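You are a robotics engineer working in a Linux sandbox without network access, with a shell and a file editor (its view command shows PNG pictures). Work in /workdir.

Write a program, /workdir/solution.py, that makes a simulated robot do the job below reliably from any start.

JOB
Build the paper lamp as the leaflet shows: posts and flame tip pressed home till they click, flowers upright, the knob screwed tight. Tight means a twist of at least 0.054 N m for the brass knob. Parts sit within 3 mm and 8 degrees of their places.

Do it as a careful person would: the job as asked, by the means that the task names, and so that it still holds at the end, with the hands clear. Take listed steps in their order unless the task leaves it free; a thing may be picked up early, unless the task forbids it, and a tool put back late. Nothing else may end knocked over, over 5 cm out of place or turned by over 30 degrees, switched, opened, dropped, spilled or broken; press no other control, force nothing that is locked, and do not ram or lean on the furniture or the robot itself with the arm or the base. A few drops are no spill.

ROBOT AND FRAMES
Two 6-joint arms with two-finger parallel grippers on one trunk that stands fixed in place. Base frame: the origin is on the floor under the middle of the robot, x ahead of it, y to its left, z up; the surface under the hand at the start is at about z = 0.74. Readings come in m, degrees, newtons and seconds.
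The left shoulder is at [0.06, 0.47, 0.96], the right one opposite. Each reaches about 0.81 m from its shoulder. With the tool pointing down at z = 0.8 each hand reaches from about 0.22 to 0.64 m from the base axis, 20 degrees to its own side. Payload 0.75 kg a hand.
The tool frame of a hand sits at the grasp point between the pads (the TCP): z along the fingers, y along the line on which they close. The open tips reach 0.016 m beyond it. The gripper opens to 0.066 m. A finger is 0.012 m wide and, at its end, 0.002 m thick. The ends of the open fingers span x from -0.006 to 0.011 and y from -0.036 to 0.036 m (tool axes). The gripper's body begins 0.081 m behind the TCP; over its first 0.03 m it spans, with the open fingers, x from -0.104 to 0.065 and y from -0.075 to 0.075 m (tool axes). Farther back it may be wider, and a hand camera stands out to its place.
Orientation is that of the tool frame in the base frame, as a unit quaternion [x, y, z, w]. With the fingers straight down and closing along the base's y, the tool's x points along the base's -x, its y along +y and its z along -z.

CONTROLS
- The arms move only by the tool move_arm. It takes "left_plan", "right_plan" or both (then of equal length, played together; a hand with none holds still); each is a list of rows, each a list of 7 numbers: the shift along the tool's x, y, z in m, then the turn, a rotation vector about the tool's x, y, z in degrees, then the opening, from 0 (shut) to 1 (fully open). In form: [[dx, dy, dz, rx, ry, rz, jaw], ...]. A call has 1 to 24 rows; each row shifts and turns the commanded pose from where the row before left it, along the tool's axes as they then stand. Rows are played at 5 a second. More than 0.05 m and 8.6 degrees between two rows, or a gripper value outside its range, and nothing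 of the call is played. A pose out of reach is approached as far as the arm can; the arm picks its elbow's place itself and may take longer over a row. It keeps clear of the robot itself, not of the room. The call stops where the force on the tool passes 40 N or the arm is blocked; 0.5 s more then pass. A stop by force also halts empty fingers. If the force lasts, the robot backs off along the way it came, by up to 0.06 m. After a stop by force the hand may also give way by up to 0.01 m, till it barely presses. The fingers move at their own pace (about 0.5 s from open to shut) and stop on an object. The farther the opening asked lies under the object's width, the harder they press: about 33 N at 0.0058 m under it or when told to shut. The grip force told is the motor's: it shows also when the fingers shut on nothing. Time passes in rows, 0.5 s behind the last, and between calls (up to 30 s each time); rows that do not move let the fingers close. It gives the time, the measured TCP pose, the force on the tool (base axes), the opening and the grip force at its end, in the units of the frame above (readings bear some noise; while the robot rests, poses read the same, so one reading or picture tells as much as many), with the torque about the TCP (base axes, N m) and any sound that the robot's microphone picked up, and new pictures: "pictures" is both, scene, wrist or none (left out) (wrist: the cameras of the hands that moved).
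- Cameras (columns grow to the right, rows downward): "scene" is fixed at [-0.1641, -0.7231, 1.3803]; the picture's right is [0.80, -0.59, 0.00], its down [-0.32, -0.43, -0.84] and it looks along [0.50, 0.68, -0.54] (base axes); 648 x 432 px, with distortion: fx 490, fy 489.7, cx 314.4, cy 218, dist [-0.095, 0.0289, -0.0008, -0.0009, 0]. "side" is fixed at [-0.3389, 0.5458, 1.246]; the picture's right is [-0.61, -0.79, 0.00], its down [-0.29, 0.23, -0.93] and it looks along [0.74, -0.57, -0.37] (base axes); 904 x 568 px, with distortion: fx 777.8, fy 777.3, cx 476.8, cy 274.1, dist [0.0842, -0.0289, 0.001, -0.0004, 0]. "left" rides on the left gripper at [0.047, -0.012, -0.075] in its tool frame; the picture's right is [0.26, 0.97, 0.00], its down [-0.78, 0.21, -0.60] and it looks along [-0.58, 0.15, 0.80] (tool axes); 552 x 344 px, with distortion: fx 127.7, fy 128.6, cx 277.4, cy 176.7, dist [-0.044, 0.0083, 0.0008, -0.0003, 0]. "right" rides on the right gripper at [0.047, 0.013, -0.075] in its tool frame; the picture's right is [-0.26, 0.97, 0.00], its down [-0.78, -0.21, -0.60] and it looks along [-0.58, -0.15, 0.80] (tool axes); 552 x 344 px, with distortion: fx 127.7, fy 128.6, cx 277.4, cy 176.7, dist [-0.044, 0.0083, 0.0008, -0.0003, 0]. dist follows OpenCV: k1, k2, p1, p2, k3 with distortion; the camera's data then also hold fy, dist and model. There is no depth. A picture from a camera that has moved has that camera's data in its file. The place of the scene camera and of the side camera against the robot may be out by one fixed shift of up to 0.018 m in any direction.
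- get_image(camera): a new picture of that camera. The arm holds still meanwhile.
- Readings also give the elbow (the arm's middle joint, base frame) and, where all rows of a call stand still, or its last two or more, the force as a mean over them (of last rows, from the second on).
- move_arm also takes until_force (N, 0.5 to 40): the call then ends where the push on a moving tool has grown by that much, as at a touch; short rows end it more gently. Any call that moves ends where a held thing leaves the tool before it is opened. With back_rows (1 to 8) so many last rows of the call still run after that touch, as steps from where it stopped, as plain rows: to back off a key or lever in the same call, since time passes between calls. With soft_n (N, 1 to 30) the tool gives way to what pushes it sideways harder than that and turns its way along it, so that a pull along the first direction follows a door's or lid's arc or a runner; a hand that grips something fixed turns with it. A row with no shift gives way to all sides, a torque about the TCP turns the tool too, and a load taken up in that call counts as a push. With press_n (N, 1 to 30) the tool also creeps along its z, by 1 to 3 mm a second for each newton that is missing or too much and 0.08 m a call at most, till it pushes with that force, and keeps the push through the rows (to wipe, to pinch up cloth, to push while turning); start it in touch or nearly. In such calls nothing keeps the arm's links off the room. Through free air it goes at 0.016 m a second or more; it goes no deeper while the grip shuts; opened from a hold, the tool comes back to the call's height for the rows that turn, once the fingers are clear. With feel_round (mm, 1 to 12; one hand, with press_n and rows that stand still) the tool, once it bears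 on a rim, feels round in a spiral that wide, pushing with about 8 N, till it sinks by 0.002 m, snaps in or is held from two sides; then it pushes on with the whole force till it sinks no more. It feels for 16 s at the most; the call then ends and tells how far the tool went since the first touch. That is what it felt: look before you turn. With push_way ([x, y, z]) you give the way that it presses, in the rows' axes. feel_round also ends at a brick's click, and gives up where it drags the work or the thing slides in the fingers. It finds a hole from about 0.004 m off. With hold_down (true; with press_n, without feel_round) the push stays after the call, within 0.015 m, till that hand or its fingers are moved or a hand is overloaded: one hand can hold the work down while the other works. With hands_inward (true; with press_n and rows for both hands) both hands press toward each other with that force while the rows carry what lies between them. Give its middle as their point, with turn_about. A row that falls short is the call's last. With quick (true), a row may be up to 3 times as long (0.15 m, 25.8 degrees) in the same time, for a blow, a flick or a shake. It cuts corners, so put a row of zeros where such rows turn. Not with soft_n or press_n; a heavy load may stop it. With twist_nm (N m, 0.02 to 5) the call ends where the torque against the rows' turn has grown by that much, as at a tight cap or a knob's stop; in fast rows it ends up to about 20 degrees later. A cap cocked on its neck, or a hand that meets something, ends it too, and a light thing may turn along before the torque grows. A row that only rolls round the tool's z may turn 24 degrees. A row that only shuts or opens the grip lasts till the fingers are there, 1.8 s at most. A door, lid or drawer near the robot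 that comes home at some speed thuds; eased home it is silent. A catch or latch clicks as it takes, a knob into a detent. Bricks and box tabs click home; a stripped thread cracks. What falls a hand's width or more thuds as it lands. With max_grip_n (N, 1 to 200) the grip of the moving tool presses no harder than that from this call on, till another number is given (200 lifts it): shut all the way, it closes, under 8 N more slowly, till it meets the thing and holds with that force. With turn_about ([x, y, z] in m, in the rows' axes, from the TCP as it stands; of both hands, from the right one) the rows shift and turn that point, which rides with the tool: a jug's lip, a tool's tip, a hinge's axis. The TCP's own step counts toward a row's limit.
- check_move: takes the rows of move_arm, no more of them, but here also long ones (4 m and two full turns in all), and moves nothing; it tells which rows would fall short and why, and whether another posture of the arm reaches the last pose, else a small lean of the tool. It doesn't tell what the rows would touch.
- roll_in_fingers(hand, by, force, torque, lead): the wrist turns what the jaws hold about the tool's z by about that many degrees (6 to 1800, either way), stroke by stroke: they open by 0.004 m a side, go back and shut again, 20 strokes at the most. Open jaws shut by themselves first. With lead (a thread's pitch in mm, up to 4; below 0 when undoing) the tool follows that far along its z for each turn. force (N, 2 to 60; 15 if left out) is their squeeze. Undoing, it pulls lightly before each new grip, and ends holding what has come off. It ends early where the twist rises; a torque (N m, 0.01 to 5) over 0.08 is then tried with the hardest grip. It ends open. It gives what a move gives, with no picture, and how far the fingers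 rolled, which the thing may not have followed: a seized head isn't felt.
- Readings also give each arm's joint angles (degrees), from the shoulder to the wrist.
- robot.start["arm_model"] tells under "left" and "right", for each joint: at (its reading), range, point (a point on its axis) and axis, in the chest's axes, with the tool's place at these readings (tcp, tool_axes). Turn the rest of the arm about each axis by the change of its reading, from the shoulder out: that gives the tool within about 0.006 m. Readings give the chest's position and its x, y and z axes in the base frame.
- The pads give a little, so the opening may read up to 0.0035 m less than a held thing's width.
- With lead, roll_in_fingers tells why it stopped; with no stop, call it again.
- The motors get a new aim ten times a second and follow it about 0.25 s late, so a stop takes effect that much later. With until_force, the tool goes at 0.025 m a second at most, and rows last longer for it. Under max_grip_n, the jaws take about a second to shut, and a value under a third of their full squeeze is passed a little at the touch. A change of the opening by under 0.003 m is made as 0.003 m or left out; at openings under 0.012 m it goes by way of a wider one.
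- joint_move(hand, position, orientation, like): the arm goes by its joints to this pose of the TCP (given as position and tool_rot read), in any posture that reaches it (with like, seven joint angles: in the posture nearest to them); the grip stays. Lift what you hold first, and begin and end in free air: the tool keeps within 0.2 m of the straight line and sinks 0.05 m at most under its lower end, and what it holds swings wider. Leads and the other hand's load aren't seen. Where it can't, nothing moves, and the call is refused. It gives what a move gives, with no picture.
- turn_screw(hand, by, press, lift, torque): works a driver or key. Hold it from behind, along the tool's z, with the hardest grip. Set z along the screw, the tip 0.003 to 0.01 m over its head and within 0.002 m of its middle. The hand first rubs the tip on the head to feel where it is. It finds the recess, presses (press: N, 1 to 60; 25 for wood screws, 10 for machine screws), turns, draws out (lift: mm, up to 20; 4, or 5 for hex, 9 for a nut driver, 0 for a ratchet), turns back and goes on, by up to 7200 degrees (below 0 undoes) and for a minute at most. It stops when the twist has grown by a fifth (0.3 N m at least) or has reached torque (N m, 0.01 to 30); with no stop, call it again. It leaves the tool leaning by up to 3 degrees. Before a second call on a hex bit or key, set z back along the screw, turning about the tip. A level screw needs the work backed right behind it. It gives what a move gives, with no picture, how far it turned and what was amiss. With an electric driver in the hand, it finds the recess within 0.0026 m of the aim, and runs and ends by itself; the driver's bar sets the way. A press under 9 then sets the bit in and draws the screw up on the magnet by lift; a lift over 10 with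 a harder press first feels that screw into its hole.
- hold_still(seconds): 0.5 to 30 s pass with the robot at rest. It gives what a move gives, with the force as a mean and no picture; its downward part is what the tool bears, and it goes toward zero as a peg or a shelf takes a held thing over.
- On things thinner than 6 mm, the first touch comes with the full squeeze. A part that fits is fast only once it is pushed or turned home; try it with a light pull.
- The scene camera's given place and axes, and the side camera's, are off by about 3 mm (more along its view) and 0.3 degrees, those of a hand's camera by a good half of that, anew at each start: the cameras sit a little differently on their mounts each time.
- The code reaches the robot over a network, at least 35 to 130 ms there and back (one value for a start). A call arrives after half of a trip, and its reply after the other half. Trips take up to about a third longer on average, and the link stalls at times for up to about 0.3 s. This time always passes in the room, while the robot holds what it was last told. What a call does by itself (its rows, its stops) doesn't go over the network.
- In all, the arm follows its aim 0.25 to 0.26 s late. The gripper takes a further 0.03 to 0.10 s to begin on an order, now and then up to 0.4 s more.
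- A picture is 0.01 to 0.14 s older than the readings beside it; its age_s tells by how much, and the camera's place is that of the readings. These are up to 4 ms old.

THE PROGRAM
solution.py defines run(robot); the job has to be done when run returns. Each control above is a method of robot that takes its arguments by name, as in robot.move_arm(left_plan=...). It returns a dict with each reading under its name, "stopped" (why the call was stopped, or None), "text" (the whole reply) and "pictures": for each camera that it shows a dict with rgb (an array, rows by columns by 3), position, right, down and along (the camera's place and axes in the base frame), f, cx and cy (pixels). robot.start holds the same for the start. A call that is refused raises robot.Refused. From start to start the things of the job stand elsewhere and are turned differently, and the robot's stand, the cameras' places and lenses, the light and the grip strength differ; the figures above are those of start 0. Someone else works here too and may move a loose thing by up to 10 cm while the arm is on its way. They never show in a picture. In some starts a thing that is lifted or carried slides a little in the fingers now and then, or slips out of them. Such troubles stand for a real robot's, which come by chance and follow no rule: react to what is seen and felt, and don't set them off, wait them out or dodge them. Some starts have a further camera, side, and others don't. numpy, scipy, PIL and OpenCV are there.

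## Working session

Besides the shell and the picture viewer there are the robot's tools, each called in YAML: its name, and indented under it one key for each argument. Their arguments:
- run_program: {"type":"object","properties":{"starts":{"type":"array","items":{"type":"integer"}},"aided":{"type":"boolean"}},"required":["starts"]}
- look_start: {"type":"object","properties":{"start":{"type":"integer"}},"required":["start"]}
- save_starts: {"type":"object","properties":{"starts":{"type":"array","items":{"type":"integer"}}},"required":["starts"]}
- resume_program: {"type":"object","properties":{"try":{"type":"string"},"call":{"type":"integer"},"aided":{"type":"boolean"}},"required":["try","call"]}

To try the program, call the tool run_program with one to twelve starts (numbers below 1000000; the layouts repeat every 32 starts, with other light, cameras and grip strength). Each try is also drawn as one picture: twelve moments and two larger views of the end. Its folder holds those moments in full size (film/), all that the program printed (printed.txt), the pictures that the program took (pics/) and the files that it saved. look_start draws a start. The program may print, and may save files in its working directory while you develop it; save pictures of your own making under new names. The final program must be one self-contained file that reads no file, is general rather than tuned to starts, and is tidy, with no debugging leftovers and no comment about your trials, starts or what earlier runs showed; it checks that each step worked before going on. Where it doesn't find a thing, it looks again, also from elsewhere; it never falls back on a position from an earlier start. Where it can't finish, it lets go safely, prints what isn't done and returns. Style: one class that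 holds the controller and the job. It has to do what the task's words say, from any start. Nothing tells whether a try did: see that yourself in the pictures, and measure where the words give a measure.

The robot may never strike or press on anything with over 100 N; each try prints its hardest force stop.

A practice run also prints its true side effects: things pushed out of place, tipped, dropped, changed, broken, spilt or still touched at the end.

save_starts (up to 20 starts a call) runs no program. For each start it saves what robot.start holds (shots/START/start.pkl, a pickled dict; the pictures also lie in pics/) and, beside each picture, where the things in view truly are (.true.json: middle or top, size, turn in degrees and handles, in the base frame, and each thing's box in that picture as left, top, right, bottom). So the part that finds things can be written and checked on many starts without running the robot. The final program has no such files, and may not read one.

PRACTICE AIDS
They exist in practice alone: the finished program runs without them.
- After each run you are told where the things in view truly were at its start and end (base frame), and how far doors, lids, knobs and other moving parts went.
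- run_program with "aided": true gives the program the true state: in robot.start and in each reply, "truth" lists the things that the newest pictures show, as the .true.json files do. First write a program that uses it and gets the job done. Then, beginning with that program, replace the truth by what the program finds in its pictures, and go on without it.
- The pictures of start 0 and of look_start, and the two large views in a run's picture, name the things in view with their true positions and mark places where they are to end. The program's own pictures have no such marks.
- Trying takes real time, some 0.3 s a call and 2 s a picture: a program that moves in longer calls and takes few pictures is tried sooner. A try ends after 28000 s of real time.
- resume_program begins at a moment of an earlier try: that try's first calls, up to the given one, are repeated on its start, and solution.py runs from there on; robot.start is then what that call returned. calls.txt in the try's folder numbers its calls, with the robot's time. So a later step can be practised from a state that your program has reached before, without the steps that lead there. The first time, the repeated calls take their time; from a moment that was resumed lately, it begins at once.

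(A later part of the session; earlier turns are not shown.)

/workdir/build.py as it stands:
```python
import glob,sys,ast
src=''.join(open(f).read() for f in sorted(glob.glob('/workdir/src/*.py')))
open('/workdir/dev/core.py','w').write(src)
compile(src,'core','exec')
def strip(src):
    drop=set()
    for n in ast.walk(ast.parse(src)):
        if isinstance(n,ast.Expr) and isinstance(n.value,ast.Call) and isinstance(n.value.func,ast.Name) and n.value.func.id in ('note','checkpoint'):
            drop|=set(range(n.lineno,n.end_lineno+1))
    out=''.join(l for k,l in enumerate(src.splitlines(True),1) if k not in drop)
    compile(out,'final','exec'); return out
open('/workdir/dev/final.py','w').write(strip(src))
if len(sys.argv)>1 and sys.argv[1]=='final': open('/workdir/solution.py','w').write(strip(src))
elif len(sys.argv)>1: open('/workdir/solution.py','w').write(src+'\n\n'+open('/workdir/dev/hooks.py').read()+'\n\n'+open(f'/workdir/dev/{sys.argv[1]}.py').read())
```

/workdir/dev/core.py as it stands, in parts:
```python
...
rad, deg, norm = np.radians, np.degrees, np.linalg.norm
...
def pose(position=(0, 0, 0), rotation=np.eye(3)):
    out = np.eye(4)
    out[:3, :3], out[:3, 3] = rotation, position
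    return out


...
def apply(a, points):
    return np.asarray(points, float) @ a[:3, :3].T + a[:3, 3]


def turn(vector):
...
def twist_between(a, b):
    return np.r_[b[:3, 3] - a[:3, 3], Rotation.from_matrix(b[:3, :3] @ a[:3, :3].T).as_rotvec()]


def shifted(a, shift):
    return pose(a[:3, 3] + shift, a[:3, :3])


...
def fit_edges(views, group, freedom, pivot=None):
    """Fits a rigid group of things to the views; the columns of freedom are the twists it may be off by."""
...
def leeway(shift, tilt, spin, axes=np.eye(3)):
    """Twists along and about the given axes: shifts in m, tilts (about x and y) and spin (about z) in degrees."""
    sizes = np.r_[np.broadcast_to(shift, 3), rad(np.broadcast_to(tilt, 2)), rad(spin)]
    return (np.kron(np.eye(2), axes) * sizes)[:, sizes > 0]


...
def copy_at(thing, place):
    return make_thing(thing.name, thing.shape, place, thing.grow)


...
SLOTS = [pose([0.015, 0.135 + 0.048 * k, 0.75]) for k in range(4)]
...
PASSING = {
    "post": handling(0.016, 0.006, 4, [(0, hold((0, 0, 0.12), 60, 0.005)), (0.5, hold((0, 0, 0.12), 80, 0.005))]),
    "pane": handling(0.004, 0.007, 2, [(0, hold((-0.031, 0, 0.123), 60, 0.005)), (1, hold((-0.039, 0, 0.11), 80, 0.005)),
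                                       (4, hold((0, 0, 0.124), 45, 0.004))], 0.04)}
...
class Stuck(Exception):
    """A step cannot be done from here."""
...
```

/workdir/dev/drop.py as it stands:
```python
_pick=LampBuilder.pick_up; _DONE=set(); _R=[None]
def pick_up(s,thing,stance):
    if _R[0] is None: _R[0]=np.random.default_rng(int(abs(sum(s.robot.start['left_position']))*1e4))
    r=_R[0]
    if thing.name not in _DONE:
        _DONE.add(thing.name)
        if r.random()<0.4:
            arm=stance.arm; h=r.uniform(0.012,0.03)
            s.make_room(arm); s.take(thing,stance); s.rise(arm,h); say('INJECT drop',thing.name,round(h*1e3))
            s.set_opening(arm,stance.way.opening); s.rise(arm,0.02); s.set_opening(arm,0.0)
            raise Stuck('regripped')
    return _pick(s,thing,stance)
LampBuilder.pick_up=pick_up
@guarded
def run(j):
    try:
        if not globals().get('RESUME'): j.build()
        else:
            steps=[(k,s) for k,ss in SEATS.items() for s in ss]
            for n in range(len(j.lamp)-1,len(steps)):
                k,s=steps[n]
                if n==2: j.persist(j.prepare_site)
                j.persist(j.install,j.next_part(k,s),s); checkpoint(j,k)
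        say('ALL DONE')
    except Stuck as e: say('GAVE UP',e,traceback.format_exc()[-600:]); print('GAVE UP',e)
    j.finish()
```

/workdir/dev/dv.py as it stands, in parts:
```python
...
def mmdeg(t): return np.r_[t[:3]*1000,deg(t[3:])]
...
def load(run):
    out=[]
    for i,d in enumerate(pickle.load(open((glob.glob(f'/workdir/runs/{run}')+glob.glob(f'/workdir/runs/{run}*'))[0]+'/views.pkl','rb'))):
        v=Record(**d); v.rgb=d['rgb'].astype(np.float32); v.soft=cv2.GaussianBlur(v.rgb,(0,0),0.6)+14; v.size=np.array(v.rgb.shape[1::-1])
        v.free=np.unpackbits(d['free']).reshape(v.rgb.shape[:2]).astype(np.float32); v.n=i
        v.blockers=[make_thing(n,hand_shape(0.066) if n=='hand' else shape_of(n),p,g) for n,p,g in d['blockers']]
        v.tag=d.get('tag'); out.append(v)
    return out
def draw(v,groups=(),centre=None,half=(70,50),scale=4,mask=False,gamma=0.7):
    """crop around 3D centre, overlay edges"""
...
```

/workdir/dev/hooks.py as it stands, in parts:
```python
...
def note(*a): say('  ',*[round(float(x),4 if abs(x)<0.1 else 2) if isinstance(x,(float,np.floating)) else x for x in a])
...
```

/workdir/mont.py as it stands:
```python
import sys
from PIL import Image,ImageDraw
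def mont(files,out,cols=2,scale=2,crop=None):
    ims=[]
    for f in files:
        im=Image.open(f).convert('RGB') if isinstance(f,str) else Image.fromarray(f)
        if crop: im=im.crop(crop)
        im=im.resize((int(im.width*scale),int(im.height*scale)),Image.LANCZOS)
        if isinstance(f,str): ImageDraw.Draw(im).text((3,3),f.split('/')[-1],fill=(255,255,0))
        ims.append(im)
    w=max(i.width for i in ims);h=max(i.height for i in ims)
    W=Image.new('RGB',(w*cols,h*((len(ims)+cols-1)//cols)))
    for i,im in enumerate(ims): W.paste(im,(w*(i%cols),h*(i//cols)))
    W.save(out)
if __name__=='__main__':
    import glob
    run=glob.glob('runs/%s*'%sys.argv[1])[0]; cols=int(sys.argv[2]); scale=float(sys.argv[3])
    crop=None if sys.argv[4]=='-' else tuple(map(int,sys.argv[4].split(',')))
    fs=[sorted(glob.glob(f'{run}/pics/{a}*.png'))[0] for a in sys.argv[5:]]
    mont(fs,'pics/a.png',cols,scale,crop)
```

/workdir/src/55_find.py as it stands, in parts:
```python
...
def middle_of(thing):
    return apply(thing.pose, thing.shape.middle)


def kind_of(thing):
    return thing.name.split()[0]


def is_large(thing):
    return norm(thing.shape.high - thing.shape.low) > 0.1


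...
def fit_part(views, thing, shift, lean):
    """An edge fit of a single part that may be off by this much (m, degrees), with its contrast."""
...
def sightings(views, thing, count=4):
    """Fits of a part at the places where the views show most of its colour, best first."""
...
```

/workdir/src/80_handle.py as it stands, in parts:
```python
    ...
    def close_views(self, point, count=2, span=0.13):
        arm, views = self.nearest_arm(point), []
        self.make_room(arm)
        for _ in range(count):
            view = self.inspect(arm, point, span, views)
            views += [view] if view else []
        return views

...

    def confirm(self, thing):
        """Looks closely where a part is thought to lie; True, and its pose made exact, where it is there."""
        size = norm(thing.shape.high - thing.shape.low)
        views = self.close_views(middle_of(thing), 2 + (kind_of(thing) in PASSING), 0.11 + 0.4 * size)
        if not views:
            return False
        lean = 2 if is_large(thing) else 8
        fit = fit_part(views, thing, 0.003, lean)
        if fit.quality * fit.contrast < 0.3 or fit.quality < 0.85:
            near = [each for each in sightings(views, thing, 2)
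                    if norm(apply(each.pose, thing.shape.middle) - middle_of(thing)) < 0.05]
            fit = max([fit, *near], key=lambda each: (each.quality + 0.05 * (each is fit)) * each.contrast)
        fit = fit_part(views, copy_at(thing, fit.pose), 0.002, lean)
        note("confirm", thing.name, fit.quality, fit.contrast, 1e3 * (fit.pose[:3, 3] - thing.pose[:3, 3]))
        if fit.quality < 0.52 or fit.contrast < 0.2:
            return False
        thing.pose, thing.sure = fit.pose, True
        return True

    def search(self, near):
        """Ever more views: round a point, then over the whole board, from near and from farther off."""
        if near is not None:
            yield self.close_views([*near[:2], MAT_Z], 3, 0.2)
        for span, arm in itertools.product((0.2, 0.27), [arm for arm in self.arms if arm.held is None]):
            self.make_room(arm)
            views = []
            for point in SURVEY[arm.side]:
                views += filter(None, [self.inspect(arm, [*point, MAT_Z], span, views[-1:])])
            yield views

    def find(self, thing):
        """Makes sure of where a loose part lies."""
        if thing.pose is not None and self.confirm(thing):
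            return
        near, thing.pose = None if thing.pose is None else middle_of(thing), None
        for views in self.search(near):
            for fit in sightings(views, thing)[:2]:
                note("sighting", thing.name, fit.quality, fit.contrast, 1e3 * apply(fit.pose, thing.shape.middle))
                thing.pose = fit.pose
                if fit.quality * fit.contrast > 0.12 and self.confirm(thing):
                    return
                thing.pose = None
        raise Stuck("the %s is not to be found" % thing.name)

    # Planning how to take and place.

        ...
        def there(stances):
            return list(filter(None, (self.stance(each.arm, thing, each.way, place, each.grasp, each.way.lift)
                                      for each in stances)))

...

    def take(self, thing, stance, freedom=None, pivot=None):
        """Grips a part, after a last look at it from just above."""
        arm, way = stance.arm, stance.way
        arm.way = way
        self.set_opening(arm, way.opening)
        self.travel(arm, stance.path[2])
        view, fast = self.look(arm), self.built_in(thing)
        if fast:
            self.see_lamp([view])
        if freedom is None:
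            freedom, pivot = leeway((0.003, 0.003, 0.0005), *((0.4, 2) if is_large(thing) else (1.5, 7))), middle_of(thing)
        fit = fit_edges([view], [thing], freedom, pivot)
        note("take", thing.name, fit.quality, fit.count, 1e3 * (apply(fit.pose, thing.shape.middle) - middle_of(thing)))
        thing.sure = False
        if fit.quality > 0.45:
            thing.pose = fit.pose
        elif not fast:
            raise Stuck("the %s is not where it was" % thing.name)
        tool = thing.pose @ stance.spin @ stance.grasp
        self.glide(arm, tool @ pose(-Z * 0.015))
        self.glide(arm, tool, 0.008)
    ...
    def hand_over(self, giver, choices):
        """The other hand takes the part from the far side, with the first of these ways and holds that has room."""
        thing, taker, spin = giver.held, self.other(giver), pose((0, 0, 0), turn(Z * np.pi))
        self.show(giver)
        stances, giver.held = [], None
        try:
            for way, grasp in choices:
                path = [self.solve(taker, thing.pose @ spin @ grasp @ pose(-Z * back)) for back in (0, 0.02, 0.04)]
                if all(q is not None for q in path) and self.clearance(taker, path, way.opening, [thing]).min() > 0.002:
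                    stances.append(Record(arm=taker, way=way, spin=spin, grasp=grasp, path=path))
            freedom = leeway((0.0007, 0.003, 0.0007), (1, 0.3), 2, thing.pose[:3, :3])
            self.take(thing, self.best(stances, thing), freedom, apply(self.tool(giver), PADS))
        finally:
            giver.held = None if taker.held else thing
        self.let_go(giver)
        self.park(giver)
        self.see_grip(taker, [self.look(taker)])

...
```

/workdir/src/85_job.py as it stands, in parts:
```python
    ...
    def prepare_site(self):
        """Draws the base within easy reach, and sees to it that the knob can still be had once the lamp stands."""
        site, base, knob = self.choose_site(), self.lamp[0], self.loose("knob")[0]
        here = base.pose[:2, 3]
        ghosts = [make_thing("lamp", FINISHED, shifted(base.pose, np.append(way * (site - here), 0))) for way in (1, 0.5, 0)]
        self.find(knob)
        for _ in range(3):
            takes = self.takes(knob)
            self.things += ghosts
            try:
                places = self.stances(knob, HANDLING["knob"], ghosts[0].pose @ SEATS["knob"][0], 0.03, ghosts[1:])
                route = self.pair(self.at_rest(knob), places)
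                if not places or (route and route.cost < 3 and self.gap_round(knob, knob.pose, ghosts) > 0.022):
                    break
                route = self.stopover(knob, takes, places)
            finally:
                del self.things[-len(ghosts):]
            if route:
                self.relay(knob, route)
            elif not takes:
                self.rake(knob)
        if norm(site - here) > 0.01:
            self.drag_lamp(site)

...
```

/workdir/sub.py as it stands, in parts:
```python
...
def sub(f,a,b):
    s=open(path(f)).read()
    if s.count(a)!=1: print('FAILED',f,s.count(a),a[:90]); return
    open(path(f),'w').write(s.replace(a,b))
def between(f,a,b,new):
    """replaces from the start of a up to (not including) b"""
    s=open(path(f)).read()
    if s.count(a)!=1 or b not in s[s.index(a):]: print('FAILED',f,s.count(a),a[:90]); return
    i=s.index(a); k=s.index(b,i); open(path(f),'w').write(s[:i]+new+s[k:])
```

View /tmp/a.png

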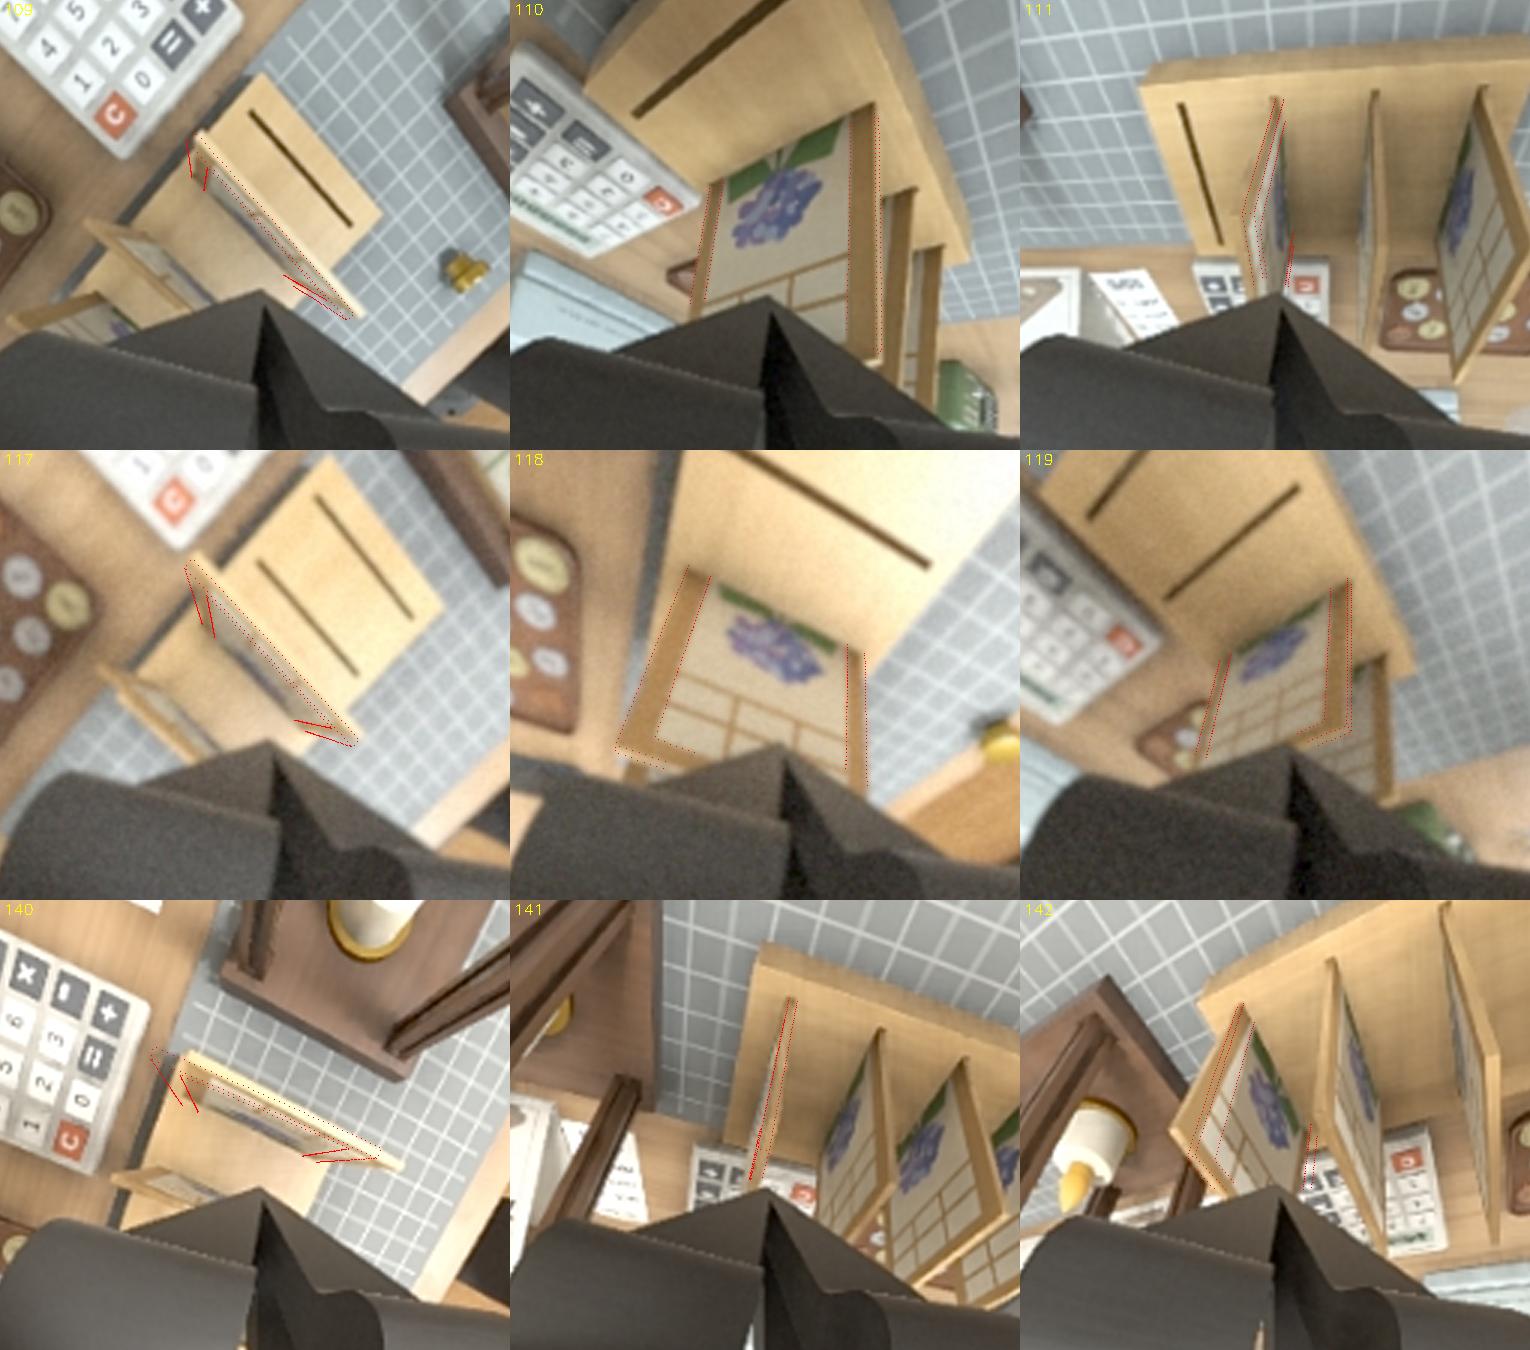

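View /tmp/b.png

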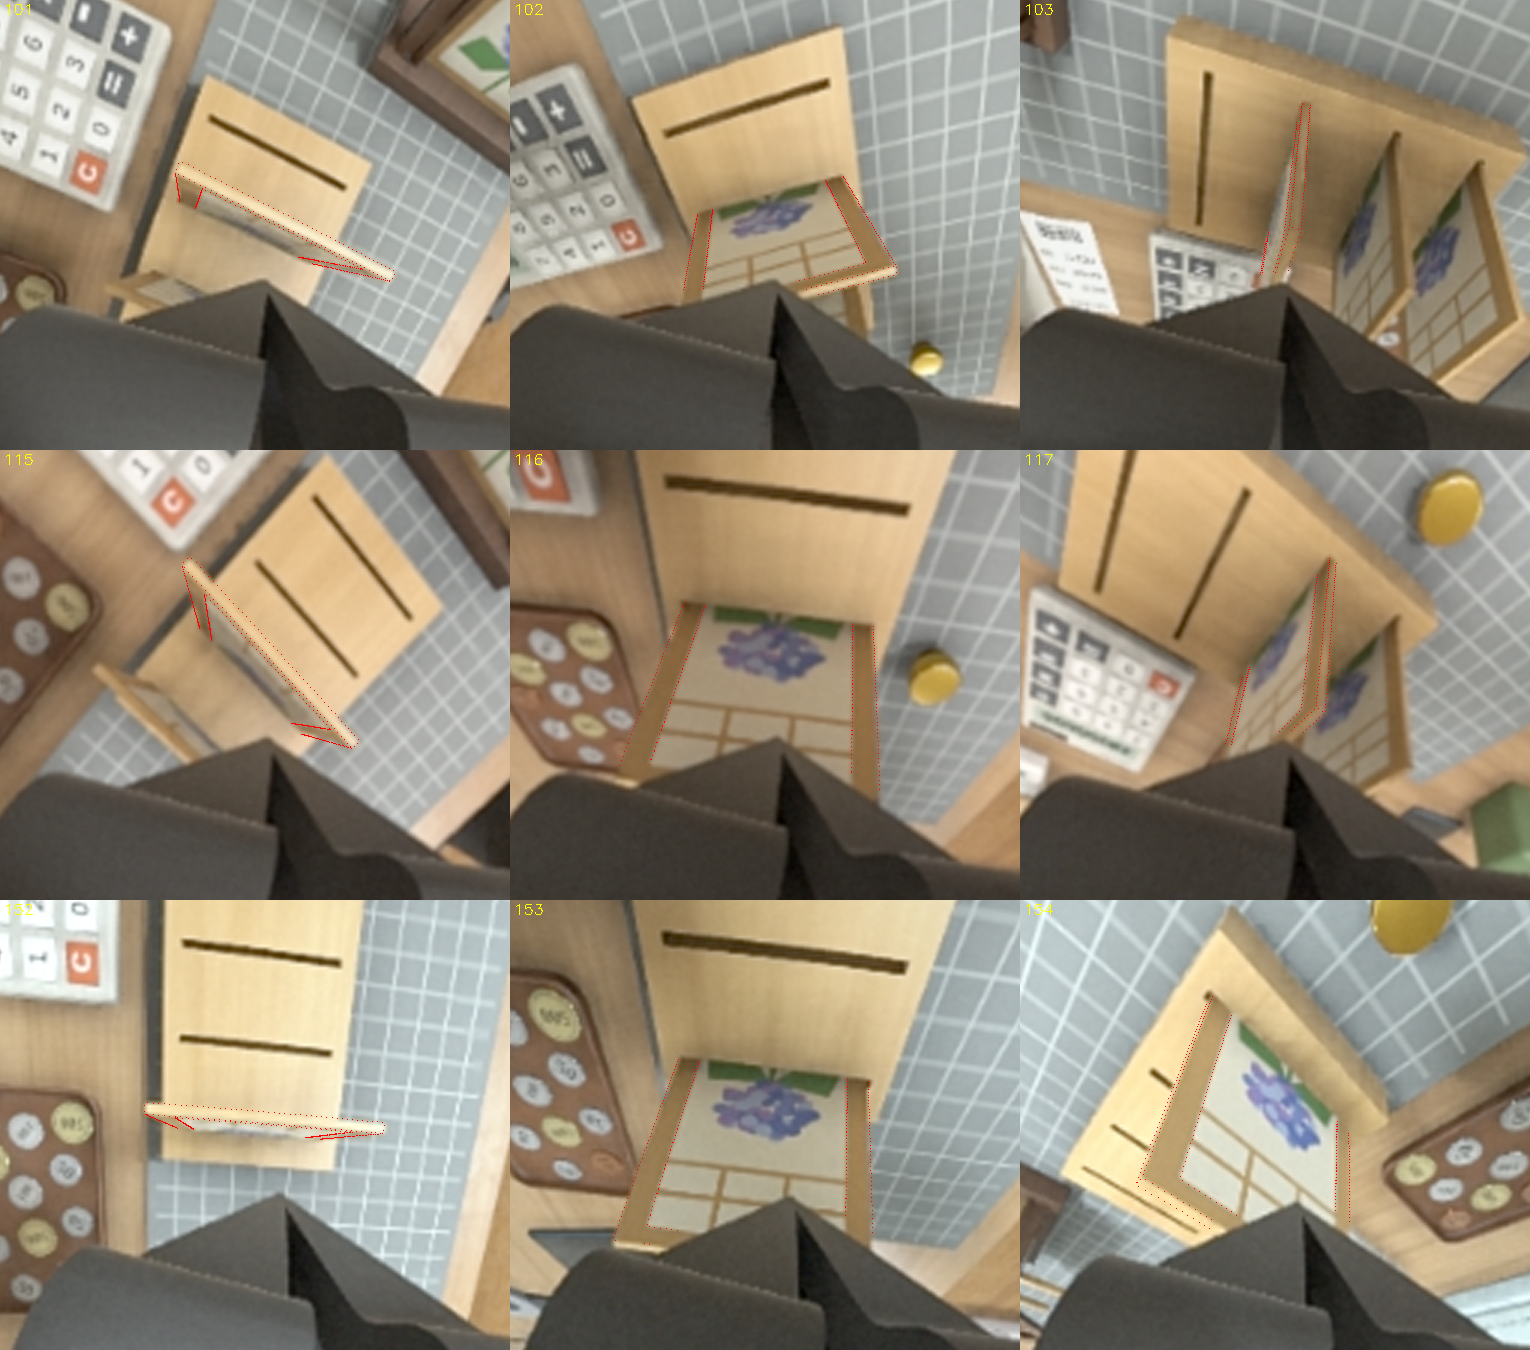

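```bash
cd /workdir && sed -n 95,253p src/40_shape.py
```

```text
    some = np.nonzero(np.maximum(enter, 0) < np.minimum(leave, 1))[0]
    if len(some):
        holes = [passage(hole, eye, steps[some], -grow) for hole in shape.holes]
        for solid in shape.solids:
            enter, leave = passage(solid, eye, steps[some], grow)
            enter, leave = np.maximum(enter, 0), np.minimum(leave, 1)
            blocked = enter < leave
            for first, last in holes:
                blocked &= (first > enter) | (last < leave)
            out[some] |= blocked
    return out


def distance(shape, points):
    """How far points lie outside a shape's solids."""
    nearest = np.inf
    for block in shape.solids:
        local = points - (block.low + block.high) / 2
        over = np.abs(local) - (block.high - block.low) / 2
        if block.round:
            over = np.stack([norm(local[..., :2], axis=-1) - block.high[0], over[..., 2]], -1)
        nearest = np.minimum(nearest, norm(np.maximum(over, 0), axis=-1) + np.minimum(over.max(-1), 0))
    return nearest


def unblocked(view, points, things):
    """Which points are in the picture and behind none of the things."""
    seen = in_sight(view, project(view, points))
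    for thing in things:
        local = inverse(thing.pose)
        seen &= ~hidden(thing.shape, apply(local, view.pose[:3, 3]), apply(local, points), thing.grow)
    return seen


def visible_edges(view, group):
    """The edge points of a group of things that a view shows: places, directions, whether on warm wood."""
    names = [thing.name for thing in group]
    others, found = [thing for thing in view.blockers if thing.name not in names], []
    for thing in group:
        eye = apply(inverse(thing.pose), view.pose[:3, 3])
        points, tangents = outline(thing.shape, eye)
        seen = ~hidden(thing.shape, eye, points)
        points, tangents = apply(thing.pose, points[seen]), tangents[seen] @ thing.pose[:3, :3].T
        seen = unblocked(view, points, others + [other for other in group if other is not thing])
        found.append((points[seen], tangents[seen], np.full(seen.sum(), thing.shape.warm)))
    return [np.concatenate(column) for column in zip(*found)]


def edge_profiles(view, points, tangents, warm, pivot, reach):
    """For each edge point: how a twist about the pivot moves it, and the picture's edge strength across it."""
    pixels = project(view, points)
    gain = np.stack([(project(view, points + 1e-5 * axis) - pixels) / 1e-5 for axis in np.eye(3)], -1)
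    along = np.einsum("nij,nj->ni", gain, tangents)
    length = np.maximum(norm(along, axis=1), 1e-9)
    along /= length[:, None]
    across = along[:, ::-1] * [1, -1]
    shift = np.einsum("ni,nij->nj", across, gain)
    line = pixels[:, None] + across[:, None] * np.arange(-reach - 1.5, reach + 1.6, 0.5)[:, None]
    colour = sum(sample(view.soft, line + k * along[:, None]) for k in (-1, 0, 1)) / 3
    slope = (colour[:, 4:-2] - colour[:, 2:-4]) * 2 / (colour[:, 6:] + colour[:, :-6])
    grey = slope.mean(-1)
    strength = np.sqrt(grey ** 2 + 1.5 * ((slope - grey[..., None]) ** 2).sum(-1))
    warmth = np.log(colour[..., 0] / colour[..., 2] * view.grey[2] / view.grey[0])
    gate = np.where(warm[:, None], np.clip((np.maximum(warmth[:, 6:], warmth[:, :-6]) - 0.1) / 0.12, 0.1, 1), 1)
    gate = gate * in_sight(view, line[:, 3:-3])
    return Record(slope=np.c_[shift, np.cross(points - pivot, shift)], strength=strength, sign=np.sign(grey),
                  step=norm(colour[:, 4:-2] - colour[:, 2:-4], axis=-1), score=gate * strength / (strength + 0.06),
                  weight=np.minimum(length * 0.001, 1))


def edge_evidence(view, camera, group):
    """How many more edges a view shows right on a group's outlines than beside them, for a pose of the camera."""
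    view = Record(**{**vars(view), "pose": camera})
    points, tangents, warm = visible_edges(view, group)
    if len(points) < 8:
        return 0.0
    edges = edge_profiles(view, points, tangents, np.zeros_like(warm), np.zeros(3), 4)
    middle = edges.score.shape[1] // 2
    return edges.weight @ (edges.score[:, middle - 1:middle + 2].mean(1) - edges.score.mean(1))


def nearest_edges(edges, width):
    """The offset in pixels of the likeliest edge on each profile, its score, and its brighter side."""
    s = edges.step
    offsets = (np.arange(s.shape[1]) - s.shape[1] // 2) * 0.5
    merit = (edges.score * np.sqrt(edges.strength) * np.exp(-0.5 * (offsets / width) ** 2))[:, 1:-1]
    merit = merit * (s[:, 1:-1] >= s[:, :-2]) * (s[:, 1:-1] > s[:, 2:])
    each, k = np.arange(len(s)), merit.argmax(1) + 1
    left, middle, right = s[each, k - 1], s[each, k], s[each, k + 1]
    fine = np.clip(0.25 * (left - right) / np.minimum(left - 2 * middle + right, -1e-9), -0.25, 0.25)
    return offsets[k] + fine, edges.score[each, k] * (merit.max(1) > 0), edges.sign[each, k]


def best_shift(edges, slope):
    """A random search, from coarse to fine, for the amounts that lay the profiles' middles on edges."""
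    every = max(1, len(slope) // 400)
    score = (edges.score * edges.weight[:, None])[::every].astype(np.float32)
    slope, rng, size = slope[::every].astype(np.float32), np.random.default_rng(0), slope.shape[1]
    tries, spread = np.vstack([np.zeros(size), rng.normal(size=(2000, size))]), 1.0
    for blur in (3.0, 2.0, 1.2, 0.8, 0.5):
        table = cv2.GaussianBlur(score, (15, 1), blur)
        table -= table.mean(1, keepdims=True)
        index = np.clip(2 * tries.astype(np.float32) @ slope.T + table.shape[1] / 2, 0, table.shape[1] - 1)
        merit = table[np.arange(len(table)), index.astype(int)].mean(1) - 0.002 * (tries ** 2).sum(1)
        best, spread = tries[np.argsort(-merit)[:30]], spread * 0.55
        noise = rng.normal(size=(750, size)) * spread * rng.uniform(0.1, 1, (750, 1))
        tries = np.vstack([best, np.repeat(best, 25, 0) + noise])
    return best[0]


def fit_edges(views, group, freedom, pivot=None):
    """Fits a rigid group of things to the views; the columns of freedom are the twists it may be off by."""
    pivot = group[0].pose[:3, 3] if pivot is None else pivot

    def motion(amount):
        return twisted(pose(pivot), freedom @ amount) @ pose(-pivot)

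    def gather(amount, reach):
        moved = [copy_at(thing, motion(amount) @ thing.pose) for thing in group]
        edges = [vars(edge_profiles(view, *visible_edges(view, moved), pivot, reach)) for view in views]
        edges = Record(**{key: np.concatenate([each[key] for each in edges]) for key in edges[0]})
        return edges, edges.slope @ freedom

    amount = np.zeros(freedom.shape[1])
    failed = Record(motion=np.eye(4), pose=group[0].pose, quality=0.0, count=0)
    edges, slope = gather(amount, 1)
    if len(slope) < 8:
        return failed
    reach = min(np.ceil(2.5 * np.percentile(norm(slope, axis=1), 90)) + 2, 24)
    amount = best_shift(*gather(amount, reach))
    for width, scale in ((1.5, 1.0), (1.0, 0.6), (0.8, 0.45)):
        edges, slope = gather(amount, 3)
        if len(slope) < 8:
            return failed
        offset, score, brighter = nearest_edges(edges, width)
        slope = np.c_[slope, BLOOM * brighter]
        step = np.zeros(slope.shape[1])
        for _ in range(4):
            trust = 2 * edges.weight * score ** 2 / (1 + ((offset - slope @ step) / scale) ** 2) ** 2
            information = slope.T @ (slope * trust[:, None]) + np.eye(len(step))
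            step = np.linalg.solve(information, slope.T @ (trust * offset) - np.r_[amount, 0])
        amount = amount + step[:-1]
    matched = (np.abs(offset - slope @ step) < 0.8) & (score > 0.25)
    return Record(motion=motion(amount), pose=motion(amount) @ group[0].pose,
                  quality=float(edges.weight @ matched / edges.weight.sum()), count=int(matched.sum()))


def leeway(shift, tilt, spin, axes=np.eye(3)):
    """Twists along and about the given axes: shifts in m, tilts (about x and y) and spin (about z) in degrees."""
    sizes = np.r_[np.broadcast_to(shift, 3), rad(np.broadcast_to(tilt, 2)), rad(spin)]
    return (np.kron(np.eye(2), axes) * sizes)[:, sizes > 0]


def make_thing(name, shape, place=None, grow=-2e-5):
    return Record(name=name, shape=shape, pose=place, grow=grow, sure=False, clicked=False)


def copy_at(thing, place):
    return make_thing(thing.name, thing.shape, place, thing.grow)
```

```bash
cd /workdir && cp -r src old/src_ctx12 && cat > /tmp/p.py <<'EOF'
from sub import *
open('/workdir/src/55_find.py','a').write('''

def fit_near(views, thing):
    """The pose in which close views show a part that is thought to lie about here, or None."""
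    lean = 2 if is_large(thing) else 8
    fit = fit_part(views, thing, 0.003, lean)
    if fit.quality * fit.contrast < 0.3 or fit.quality < 0.85:
        near = [each for each in sightings(views, thing, 2) if norm(apply(each.pose, thing.shape.middle) - middle_of(thing)) < 0.05]
        fit = max([fit, *near], key=lambda each: (each.quality + 0.05 * (each is fit)) * each.contrast)
    fit = fit_part(views, copy_at(thing, fit.pose), 0.002, lean)
    note("confirm", thing.name, fit.quality, fit.contrast, 1e3 * (fit.pose[:3, 3] - thing.pose[:3, 3]))
    return fit.pose if fit.quality > 0.52 and fit.contrast > 0.2 else None


def fit_standing(views, pane):
    """Likewise for an upright pane, which may stand cocked, and which only its edges tell from the wood round it."""
    guesses = [pane.pose @ pose(Z * (0.02 + 0.045 * abs(angle)), turn(Y * angle)) @ pose(-Z * 0.02)
               for angle in rad([0, -3, 3, -6, 6, -9, 9])]
    fit = max((fit_part(views, copy_at(pane, guess), 0.002, 2) for guess in guesses), key=lambda each: each.quality)
    fit = fit_part(views, copy_at(pane, fit.pose), 0.001, 1)
    note("standing", pane.name, fit.quality, twist_between(pane.pose, fit.pose) * np.repeat([1e3, 57.3], 3))
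    return fit.pose if fit.quality > 0.6 else None
''')
between('80_handle.py','    def confirm(self, thing):','    def search(self, near):','''    @contextlib.contextmanager
    def avoiding(self, ghosts):
        """Keeps the arms clear of further shapes for a while."""
        count = len(self.things)
        self.things += ghosts
        try:
            yield
        finally:
            del self.things[count:]

    def confirm(self, thing, place):
        """Looks closely at a place where a part may lie; True, and its pose made exact, where it is there."""
        guess, size = copy_at(thing, place), norm(thing.shape.high - thing.shape.low)
        with self.avoiding([guess]):
            views = self.close_views(middle_of(guess), 2 + (kind_of(thing) in PASSING), 0.11 + 0.4 * size)
        fit = fit_standing if kind_of(thing) == "pane" and place[2, 2] > 0.9 else fit_near
        place = fit(views, guess) if views else None
        if place is not None:
            thing.pose, thing.sure = place, True
        return place is not None

''')
between('80_handle.py','    def find(self, thing):','    # Planning how to take and place.','''    def find(self, thing):
        """Makes sure of where a loose part lies."""
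        if thing.pose is not None and self.confirm(thing, thing.pose):
            return
        for views in self.search(None if thing.pose is None else middle_of(thing)):
            for fit in sightings(views, thing)[:2]:
                note("sighting", thing.name, fit.quality, fit.contrast, 1e3 * apply(fit.pose, thing.shape.middle))
                if fit.quality * fit.contrast > 0.12 and self.confirm(thing, fit.pose):
                    return
        raise Stuck("the %s is not to be found" % thing.name)

''')
sub('85_job.py','''            self.things += ghosts
            try:
''','''            with self.avoiding(ghosts):
''')
sub('85_job.py','''            finally:
                del self.things[-len(ghosts):]
''','')
EOF
cat sub.py; PYTHONPATH=/workdir python3 /tmp/p.py && python3 build.py && sed -n 20,62p src/80_handle.py && sed -n 52,75p src/85_job.py
cat > dev/t_pane2.py <<'EOF'
from dv import *
core.note=lambda *a:print('   ',*a)
out=pickle.load(open('/tmp/panes.pkl','rb'))
ims=[]
for s,(V,name) in out.items():
    t=[b for b in V[0].blockers if b.name==name][0]
    print(s); t0=time.time()
    p=fit_standing(V,t); print(round(time.time()-t0,1))
    slot=min(SLOTS,key=lambda p:norm(p[:3,3]-t.pose[:3,3]))
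    if s!='200': fit_standing(V,copy_at(t,shifted(slot,-Y*0.048)))
    if s in('26','200'): ims+=[draw(v,[[copy_at(t,p)]],middle_of(t),(85,75),3) for v in V]
cv2.imwrite('/tmp/a.png',np.vstack([np.hstack(ims[i:i+3]) for i in (0,3)])[...,::-1])
EOF
cd dev && python3 t_pane2.py
```

```text
import os
def path(f): return f if f.startswith('/') else '/workdir/'+f if os.path.exists('/workdir/'+f) else '/workdir/src/'+f
def sub(f,a,b):
    s=open(path(f)).read()
    if s.count(a)!=1: print('FAILED',f,s.count(a),a[:90]); return
    open(path(f),'w').write(s.replace(a,b))
def between(f,a,b,new):
    """replaces from the start of a up to (not including) b"""
    s=open(path(f)).read()
    if s.count(a)!=1 or b not in s[s.index(a):]: print('FAILED',f,s.count(a),a[:90]); return
    i=s.index(a); k=s.index(b,i); open(path(f),'w').write(s[:i]+new+s[k:])
        if self.other(arm).held is None:
            self.park(self.other(arm))

    @contextlib.contextmanager
    def avoiding(self, ghosts):
        """Keeps the arms clear of further shapes for a while."""
        count = len(self.things)
        self.things += ghosts
        try:
            yield
        finally:
            del self.things[count:]

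    def confirm(self, thing, place):
        """Looks closely at a place where a part may lie; True, and its pose made exact, where it is there."""
        guess, size = copy_at(thing, place), norm(thing.shape.high - thing.shape.low)
        with self.avoiding([guess]):
            views = self.close_views(middle_of(guess), 2 + (kind_of(thing) in PASSING), 0.11 + 0.4 * size)
        fit = fit_standing if kind_of(thing) == "pane" and place[2, 2] > 0.9 else fit_near
        place = fit(views, guess) if views else None
        if place is not None:
            thing.pose, thing.sure = place, True
        return place is not None

    def search(self, near):
        """Ever more views: round a point, then over the whole board, from near and from farther off."""
        if near is not None:
            yield self.close_views([*near[:2], MAT_Z], 3, 0.2)
        for span, arm in itertools.product((0.2, 0.27), [arm for arm in self.arms if arm.held is None]):
            self.make_room(arm)
            views = []
            for point in SURVEY[arm.side]:
                views += filter(None, [self.inspect(arm, [*point, MAT_Z], span, views[-1:])])
            yield views

    def find(self, thing):
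        """Makes sure of where a loose part lies."""
        if thing.pose is not None and self.confirm(thing, thing.pose):
            return
        for views in self.search(None if thing.pose is None else middle_of(thing)):
            for fit in sightings(views, thing)[:2]:
                note("sighting", thing.name, fit.quality, fit.contrast, 1e3 * apply(fit.pose, thing.shape.middle))
                if fit.quality * fit.contrast > 0.12 and self.confirm(thing, fit.pose):
        note("sites", np.array(costs))
        return sites[int(np.argmin(costs))]

    def prepare_site(self):
        """Draws the base within easy reach, and sees to it that the knob can still be had once the lamp stands."""
        site, base, knob = self.choose_site(), self.lamp[0], self.loose("knob")[0]
        here = base.pose[:2, 3]
        ghosts = [make_thing("lamp", FINISHED, shifted(base.pose, np.append(way * (site - here), 0))) for way in (1, 0.5, 0)]
        self.find(knob)
        for _ in range(3):
            takes = self.takes(knob)
            with self.avoiding(ghosts):
                places = self.stances(knob, HANDLING["knob"], ghosts[0].pose @ SEATS["knob"][0], 0.03, ghosts[1:])
                route = self.pair(self.at_rest(knob), places)
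                if not places or (route and route.cost < 3 and self.gap_round(knob, knob.pose, ghosts) > 0.022):
                    break
                route = self.stopover(knob, takes, places)
            if route:
                self.relay(knob, route)
            elif not takes:
                self.rake(knob)
        if norm(site - here) > 0.01:
            self.drag_lamp(site)

26
    standing pane 2 0.7792632669068128 [ 2.05  0.09  3.29 -0.09 -5.68 -0.23]
0.7
    standing pane 2 0.1642332449654719 [-2.57 -0.38  5.90 -2.61  8.81  1.69]
167
    standing pane 3 0.7950381730189812 [-0.22 -4.97 -2.54 -0.83 -0.31 -4.47]
0.7
    standing pane 3 0.28870013766543395 [-0.33 -2.14  7.23 -1.86  5.40 -2.46]
200
    standing pane 1 0.9090121175767994 [ 1.55 -3.47  3.88  0.17 -5.68 -4.07]
0.6
205
    standing pane 2 0.8356471810041387 [ 3.44 -0.32  4.57 -0.52 -5.98 -0.18]
0.6
    standing pane 2 0.28865541642294157 [-0.39  0.36  2.51 -2.50 -0.35 -0.45]
210
    standing pane 3 0.8430474441894635 [-0.53 -2.38  0.11  0.20 -0.09 -4.46]
0.6
    standing pane 3 0.32806354892898054 [ 0.78  1.32 -2.73  1.88 -1.11  0.59]
215
    standing pane 4 0.8612970681168479 [ 1.37 -0.63 -0.50 -1.29 -0.03  0.52]
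0.6
    standing pane 4 0.2886870249181658 [-0.80 -0.60  4.95 -0.15  4.12 -1.45]
```

```bash
cd /workdir && cat > dev/t_pane3.py <<'EOF'
from dv import *
import re
for run in ['044_start167','044_start200','044_start210','044_start215','042_start50','042_start52']:
    L=open(f'/workdir/runs/{run}/log.txt').read().splitlines(); V=load(run)
    for i,l in enumerate(L):
        m=re.search(r'take (pane \d)',l)
        if m:
            n=int(re.search(r'look (\d+)',[x for x in L[:i] if ' look ' in x][-1]).group(1)); v=V[n]
            t=[b for b in v.blockers if b.name==m.group(1)][0]
            a=fit_edges([v],[t],leeway((0.003,0.003,0.0005),0.4,2),middle_of(t))
            b=fit_edges([v],[t],leeway((0.0015,0.001,0.0005),(1.0,0.5),0.5,t.pose[:3,:3]),t.pose[:3,3])
            g=lambda f:1e3*(apply(f.pose,[-0.015,0,0.118])-apply(t.pose,[-0.015,0,0.118]))
            print(run[4:],t.name,round(a.quality,2),a.count,g(a),mmdeg(twist_between(t.pose,a.pose))[3:],'|',round(b.quality,2),b.count,g(b),mmdeg(twist_between(t.pose,b.pose))[3:])
EOF
cd dev && python3 t_pane3.py
```

```text
start167 pane 1 0.71 270 [-1.28 -0.37 -0.03] [ 0.25  0.00  0.09] | 0.71 267 [ 0.16 -0.37  0.05] [ 0.42  0.08  0.03]
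start167 pane 2 0.73 291 [ 0.57 -0.49  0.02] [ 0.23  0.04 -0.10] | 0.73 286 [ 0.20 -0.58  0.02] [ 0.37  0.05 -0.08]
start167 pane 2 0.87 468 [ 0.32 -0.44  0.03] [-0.08  0.19 -0.38] | 0.86 467 [ 0.40  0.24 -0.03] [-0.12  0.25 -0.30]
start167 pane 3 0.84 270 [ 0.66  1.83  0.11] [ 0.28  0.08  4.62] | 0.76 287 [ 0.47 -0.64  0.11] [ 0.33  0.13 -0.08]
start200 pane 1 0.88 324 [-0.20  1.78 -0.02] [ 0.12 -0.00  3.99] | 0.87 350 [ 0.07 -0.26  0.00] [ 0.09  0.00 -0.03]
start210 pane 1 0.8 332 [ 0.61 -0.26  0.05] [ 0.16  0.03 -0.15] | 0.79 329 [ 0.27 -0.33  0.09] [ 0.22  0.08 -0.10]
start210 pane 2 0.82 278 [ 0.46  1.84  0.11] [ 0.11  0.07  4.45] | 0.81 321 [ 0.59 -0.50  0.14] [ 0.25  0.14 -0.00]
start210 pane 2 0.9 514 [ 2.61  1.18  0.04] [-0.01 -0.64 -4.67] | 0.88 466 [-1.99  0.02  0.01] [-0.02 -0.50 -0.31]
start210 pane 3 0.87 270 [ 0.78  1.69  0.10] [ 0.22  0.07  4.26] | 0.84 330 [ 0.59 -0.60  0.13] [ 0.32  0.14 -0.04]
start215 pane 1 0.84 307 [-0.48  2.48  0.03] [ 0.17  0.04  5.54] | 0.76 297 [ 0.10 -0.26  0.05] [ 0.17  0.04  0.08]
start215 pane 1 0.84 424 [ 0.02  0.48 -0.03] [ 0.02 -0.15 -0.90] | 0.83 417 [-0.21  0.17 -0.03] [ 0.04 -0.14 -0.58]
start215 pane 2 0.84 340 [-0.09 -0.45  0.04] [ 0.20  0.02  0.01] | 0.84 337 [-0.06 -0.51  0.03] [ 0.37 -0.01  0.06]
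start215 pane 2 0.8 491 [-0.71 -0.34  0.06] [ 0.02  0.34 -0.45] | 0.8 491 [-0.69  0.04  0.02] [ 0.04  0.36 -0.34]
start215 pane 3 0.84 308 [-0.97  2.48  0.03] [ 0.06  0.02  6.20] | 0.8 317 [ 0.22 -0.50  0.04] [ 0.44  0.03  0.06]
start215 pane 3 0.84 422 [-0.39 -0.12 -0.00] [ 0.03  0.13 -0.46] | 0.85 421 [-0.43 -0.02 -0.02] [ 0.04  0.13 -0.36]
start215 pane 4 0.83 340 [ 0.03 -0.03 -0.05] [ 0.13 -0.01 -0.45] | 0.83 339 [-0.10 -0.06 -0.02] [ 0.18  0.00 -0.31]
start50 pane 1 0.72 254 [ 0.52 -0.40  0.06] [ 0.14  0.06 -0.13] | 0.71 250 [ 0.26 -0.44  0.07] [ 0.20  0.08 -0.08]
start50 pane 2 0.85 277 [ 0.39  1.87  0.05] [ 0.23  0.05  4.60] | 0.77 278 [ 0.38 -0.54  0.07] [ 0.25  0.08 -0.01]
start50 pane 2 0.9 508 [ 2.53  0.50  0.01] [-0.00 -0.51 -4.52] | 0.89 454 [-2.00 -0.23 -0.02] [ 0.02 -0.43 -0.23]
start50 pane 3 0.84 279 [ 0.42  1.83  0.11] [ 0.09  0.07  4.91] | 0.78 287 [ 0.51 -0.76  0.12] [ 0.34  0.13 -0.02]
start50 pane 3 0.89 440 [-2.10  1.15  0.02] [-0.02 -0.45 -0.17] | 0.89 440 [-2.25  0.26 -0.01] [-0.02 -0.68 -0.22]
start50 pane 4 0.85 309 [ 0.13  2.09  0.02] [ 0.25  0.04  5.59] | 0.77 328 [ 0.29 -0.83  0.14] [ 0.36  0.05  0.01]
start50 pane 4 0.89 423 [-1.92  1.05  0.00] [-0.05 -0.49  0.17] | 0.89 426 [-2.05  0.30  0.01] [-0.02 -0.71  0.08]
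start52 pane 1 0.81 336 [ 0.16  0.02 -0.04] [ 0.17  0.04 -0.55] | 0.8 338 [ 0.20 -0.03  0.00] [ 0.18  0.08 -0.29]
start52 pane 2 0.79 326 [-0.33 -0.45 -0.01] [ 0.22  0.06  0.09] | 0.77 317 [-0.10 -0.47 -0.03] [ 0.37  0.03  0.05]
start52 pane 3 0.82 265 [ 0.54  1.93  0.10] [ 0.19  0.07  4.79] | 0.83 339 [ 0.54 -0.58  0.14] [ 0.33  0.13  0.01]
start52 pane 3 0.78 398 [-0.80  0.70  0.02] [-0.04 -0.00 -0.60] | 0.79 396 [-0.89  0.71  0.00] [-0.10 -0.02 -0.41]
start52 pane 4 0.8 345 [ 0.15  0.13  0.00] [ 0.11  0.01 -0.64] | 0.8 344 [-0.10  0.06  0.01] [ 0.17  0.02 -0.39]
```

```bash
cd /workdir && cat > /tmp/p.py <<'EOF'
from sub import *
open('/workdir/src/55_find.py','a').write('''

def play_of(thing):
    """The twists by which a part may lie off its known pose, and their pivot; a pane is kept by its slot."""
    if kind_of(thing) == "pane":
        return leeway((0.0015, 0.001, 0.0005), (1, 0.5), 0.5, thing.pose[:3, :3]), thing.pose[:3, 3]
    return leeway((0.003, 0.003, 0.0005), *((0.4, 2) if is_large(thing) else (1.5, 7))), middle_of(thing)
''')
sub('80_handle.py','def take(self, thing, stance, freedom=None, pivot=None):','def take(self, thing, stance, *play):')
sub('80_handle.py','''        if freedom is None:
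            freedom, pivot = leeway((0.003, 0.003, 0.0005), *((0.4, 2) if is_large(thing) else (1.5, 7))), middle_of(thing)
        fit = fit_edges([view], [thing], freedom, pivot)
''','''        fit = fit_edges([view], [thing], *(play or play_of(thing)))
''')
sub('80_handle.py','leeway((0.0007, 0.003, 0.0007), (1, 0.3), 2, thing.pose[:3, :3])','leeway((0.0007, 0.003, 0.0007), (1, 0.3), 1, thing.pose[:3, :3])')
sub('/workdir/dev/drop.py','if r.random()<0.4:',"if r.random()<{'pane':0.4,'lid':0.6,'knob':0.6}.get(kind_of(thing),0.1):")
EOF
PYTHONPATH=/workdir python3 /tmp/p.py && grep -n "self.take(" src/*.py && python3 build.py drop
```

```text
src/80_handle.py:253:        self.take(thing, stance)
src/80_handle.py:283:            self.take(thing, self.best(stances, thing), freedom, apply(self.tool(giver), PADS))
src/82_insert.py:316:        self.take(thing, stance, leeway((0.0005, 0.0005, 0.0007), lean, 0.5), thing.pose[:3, 3])
src/82_insert.py:344:        self.take(candle, stance)
```

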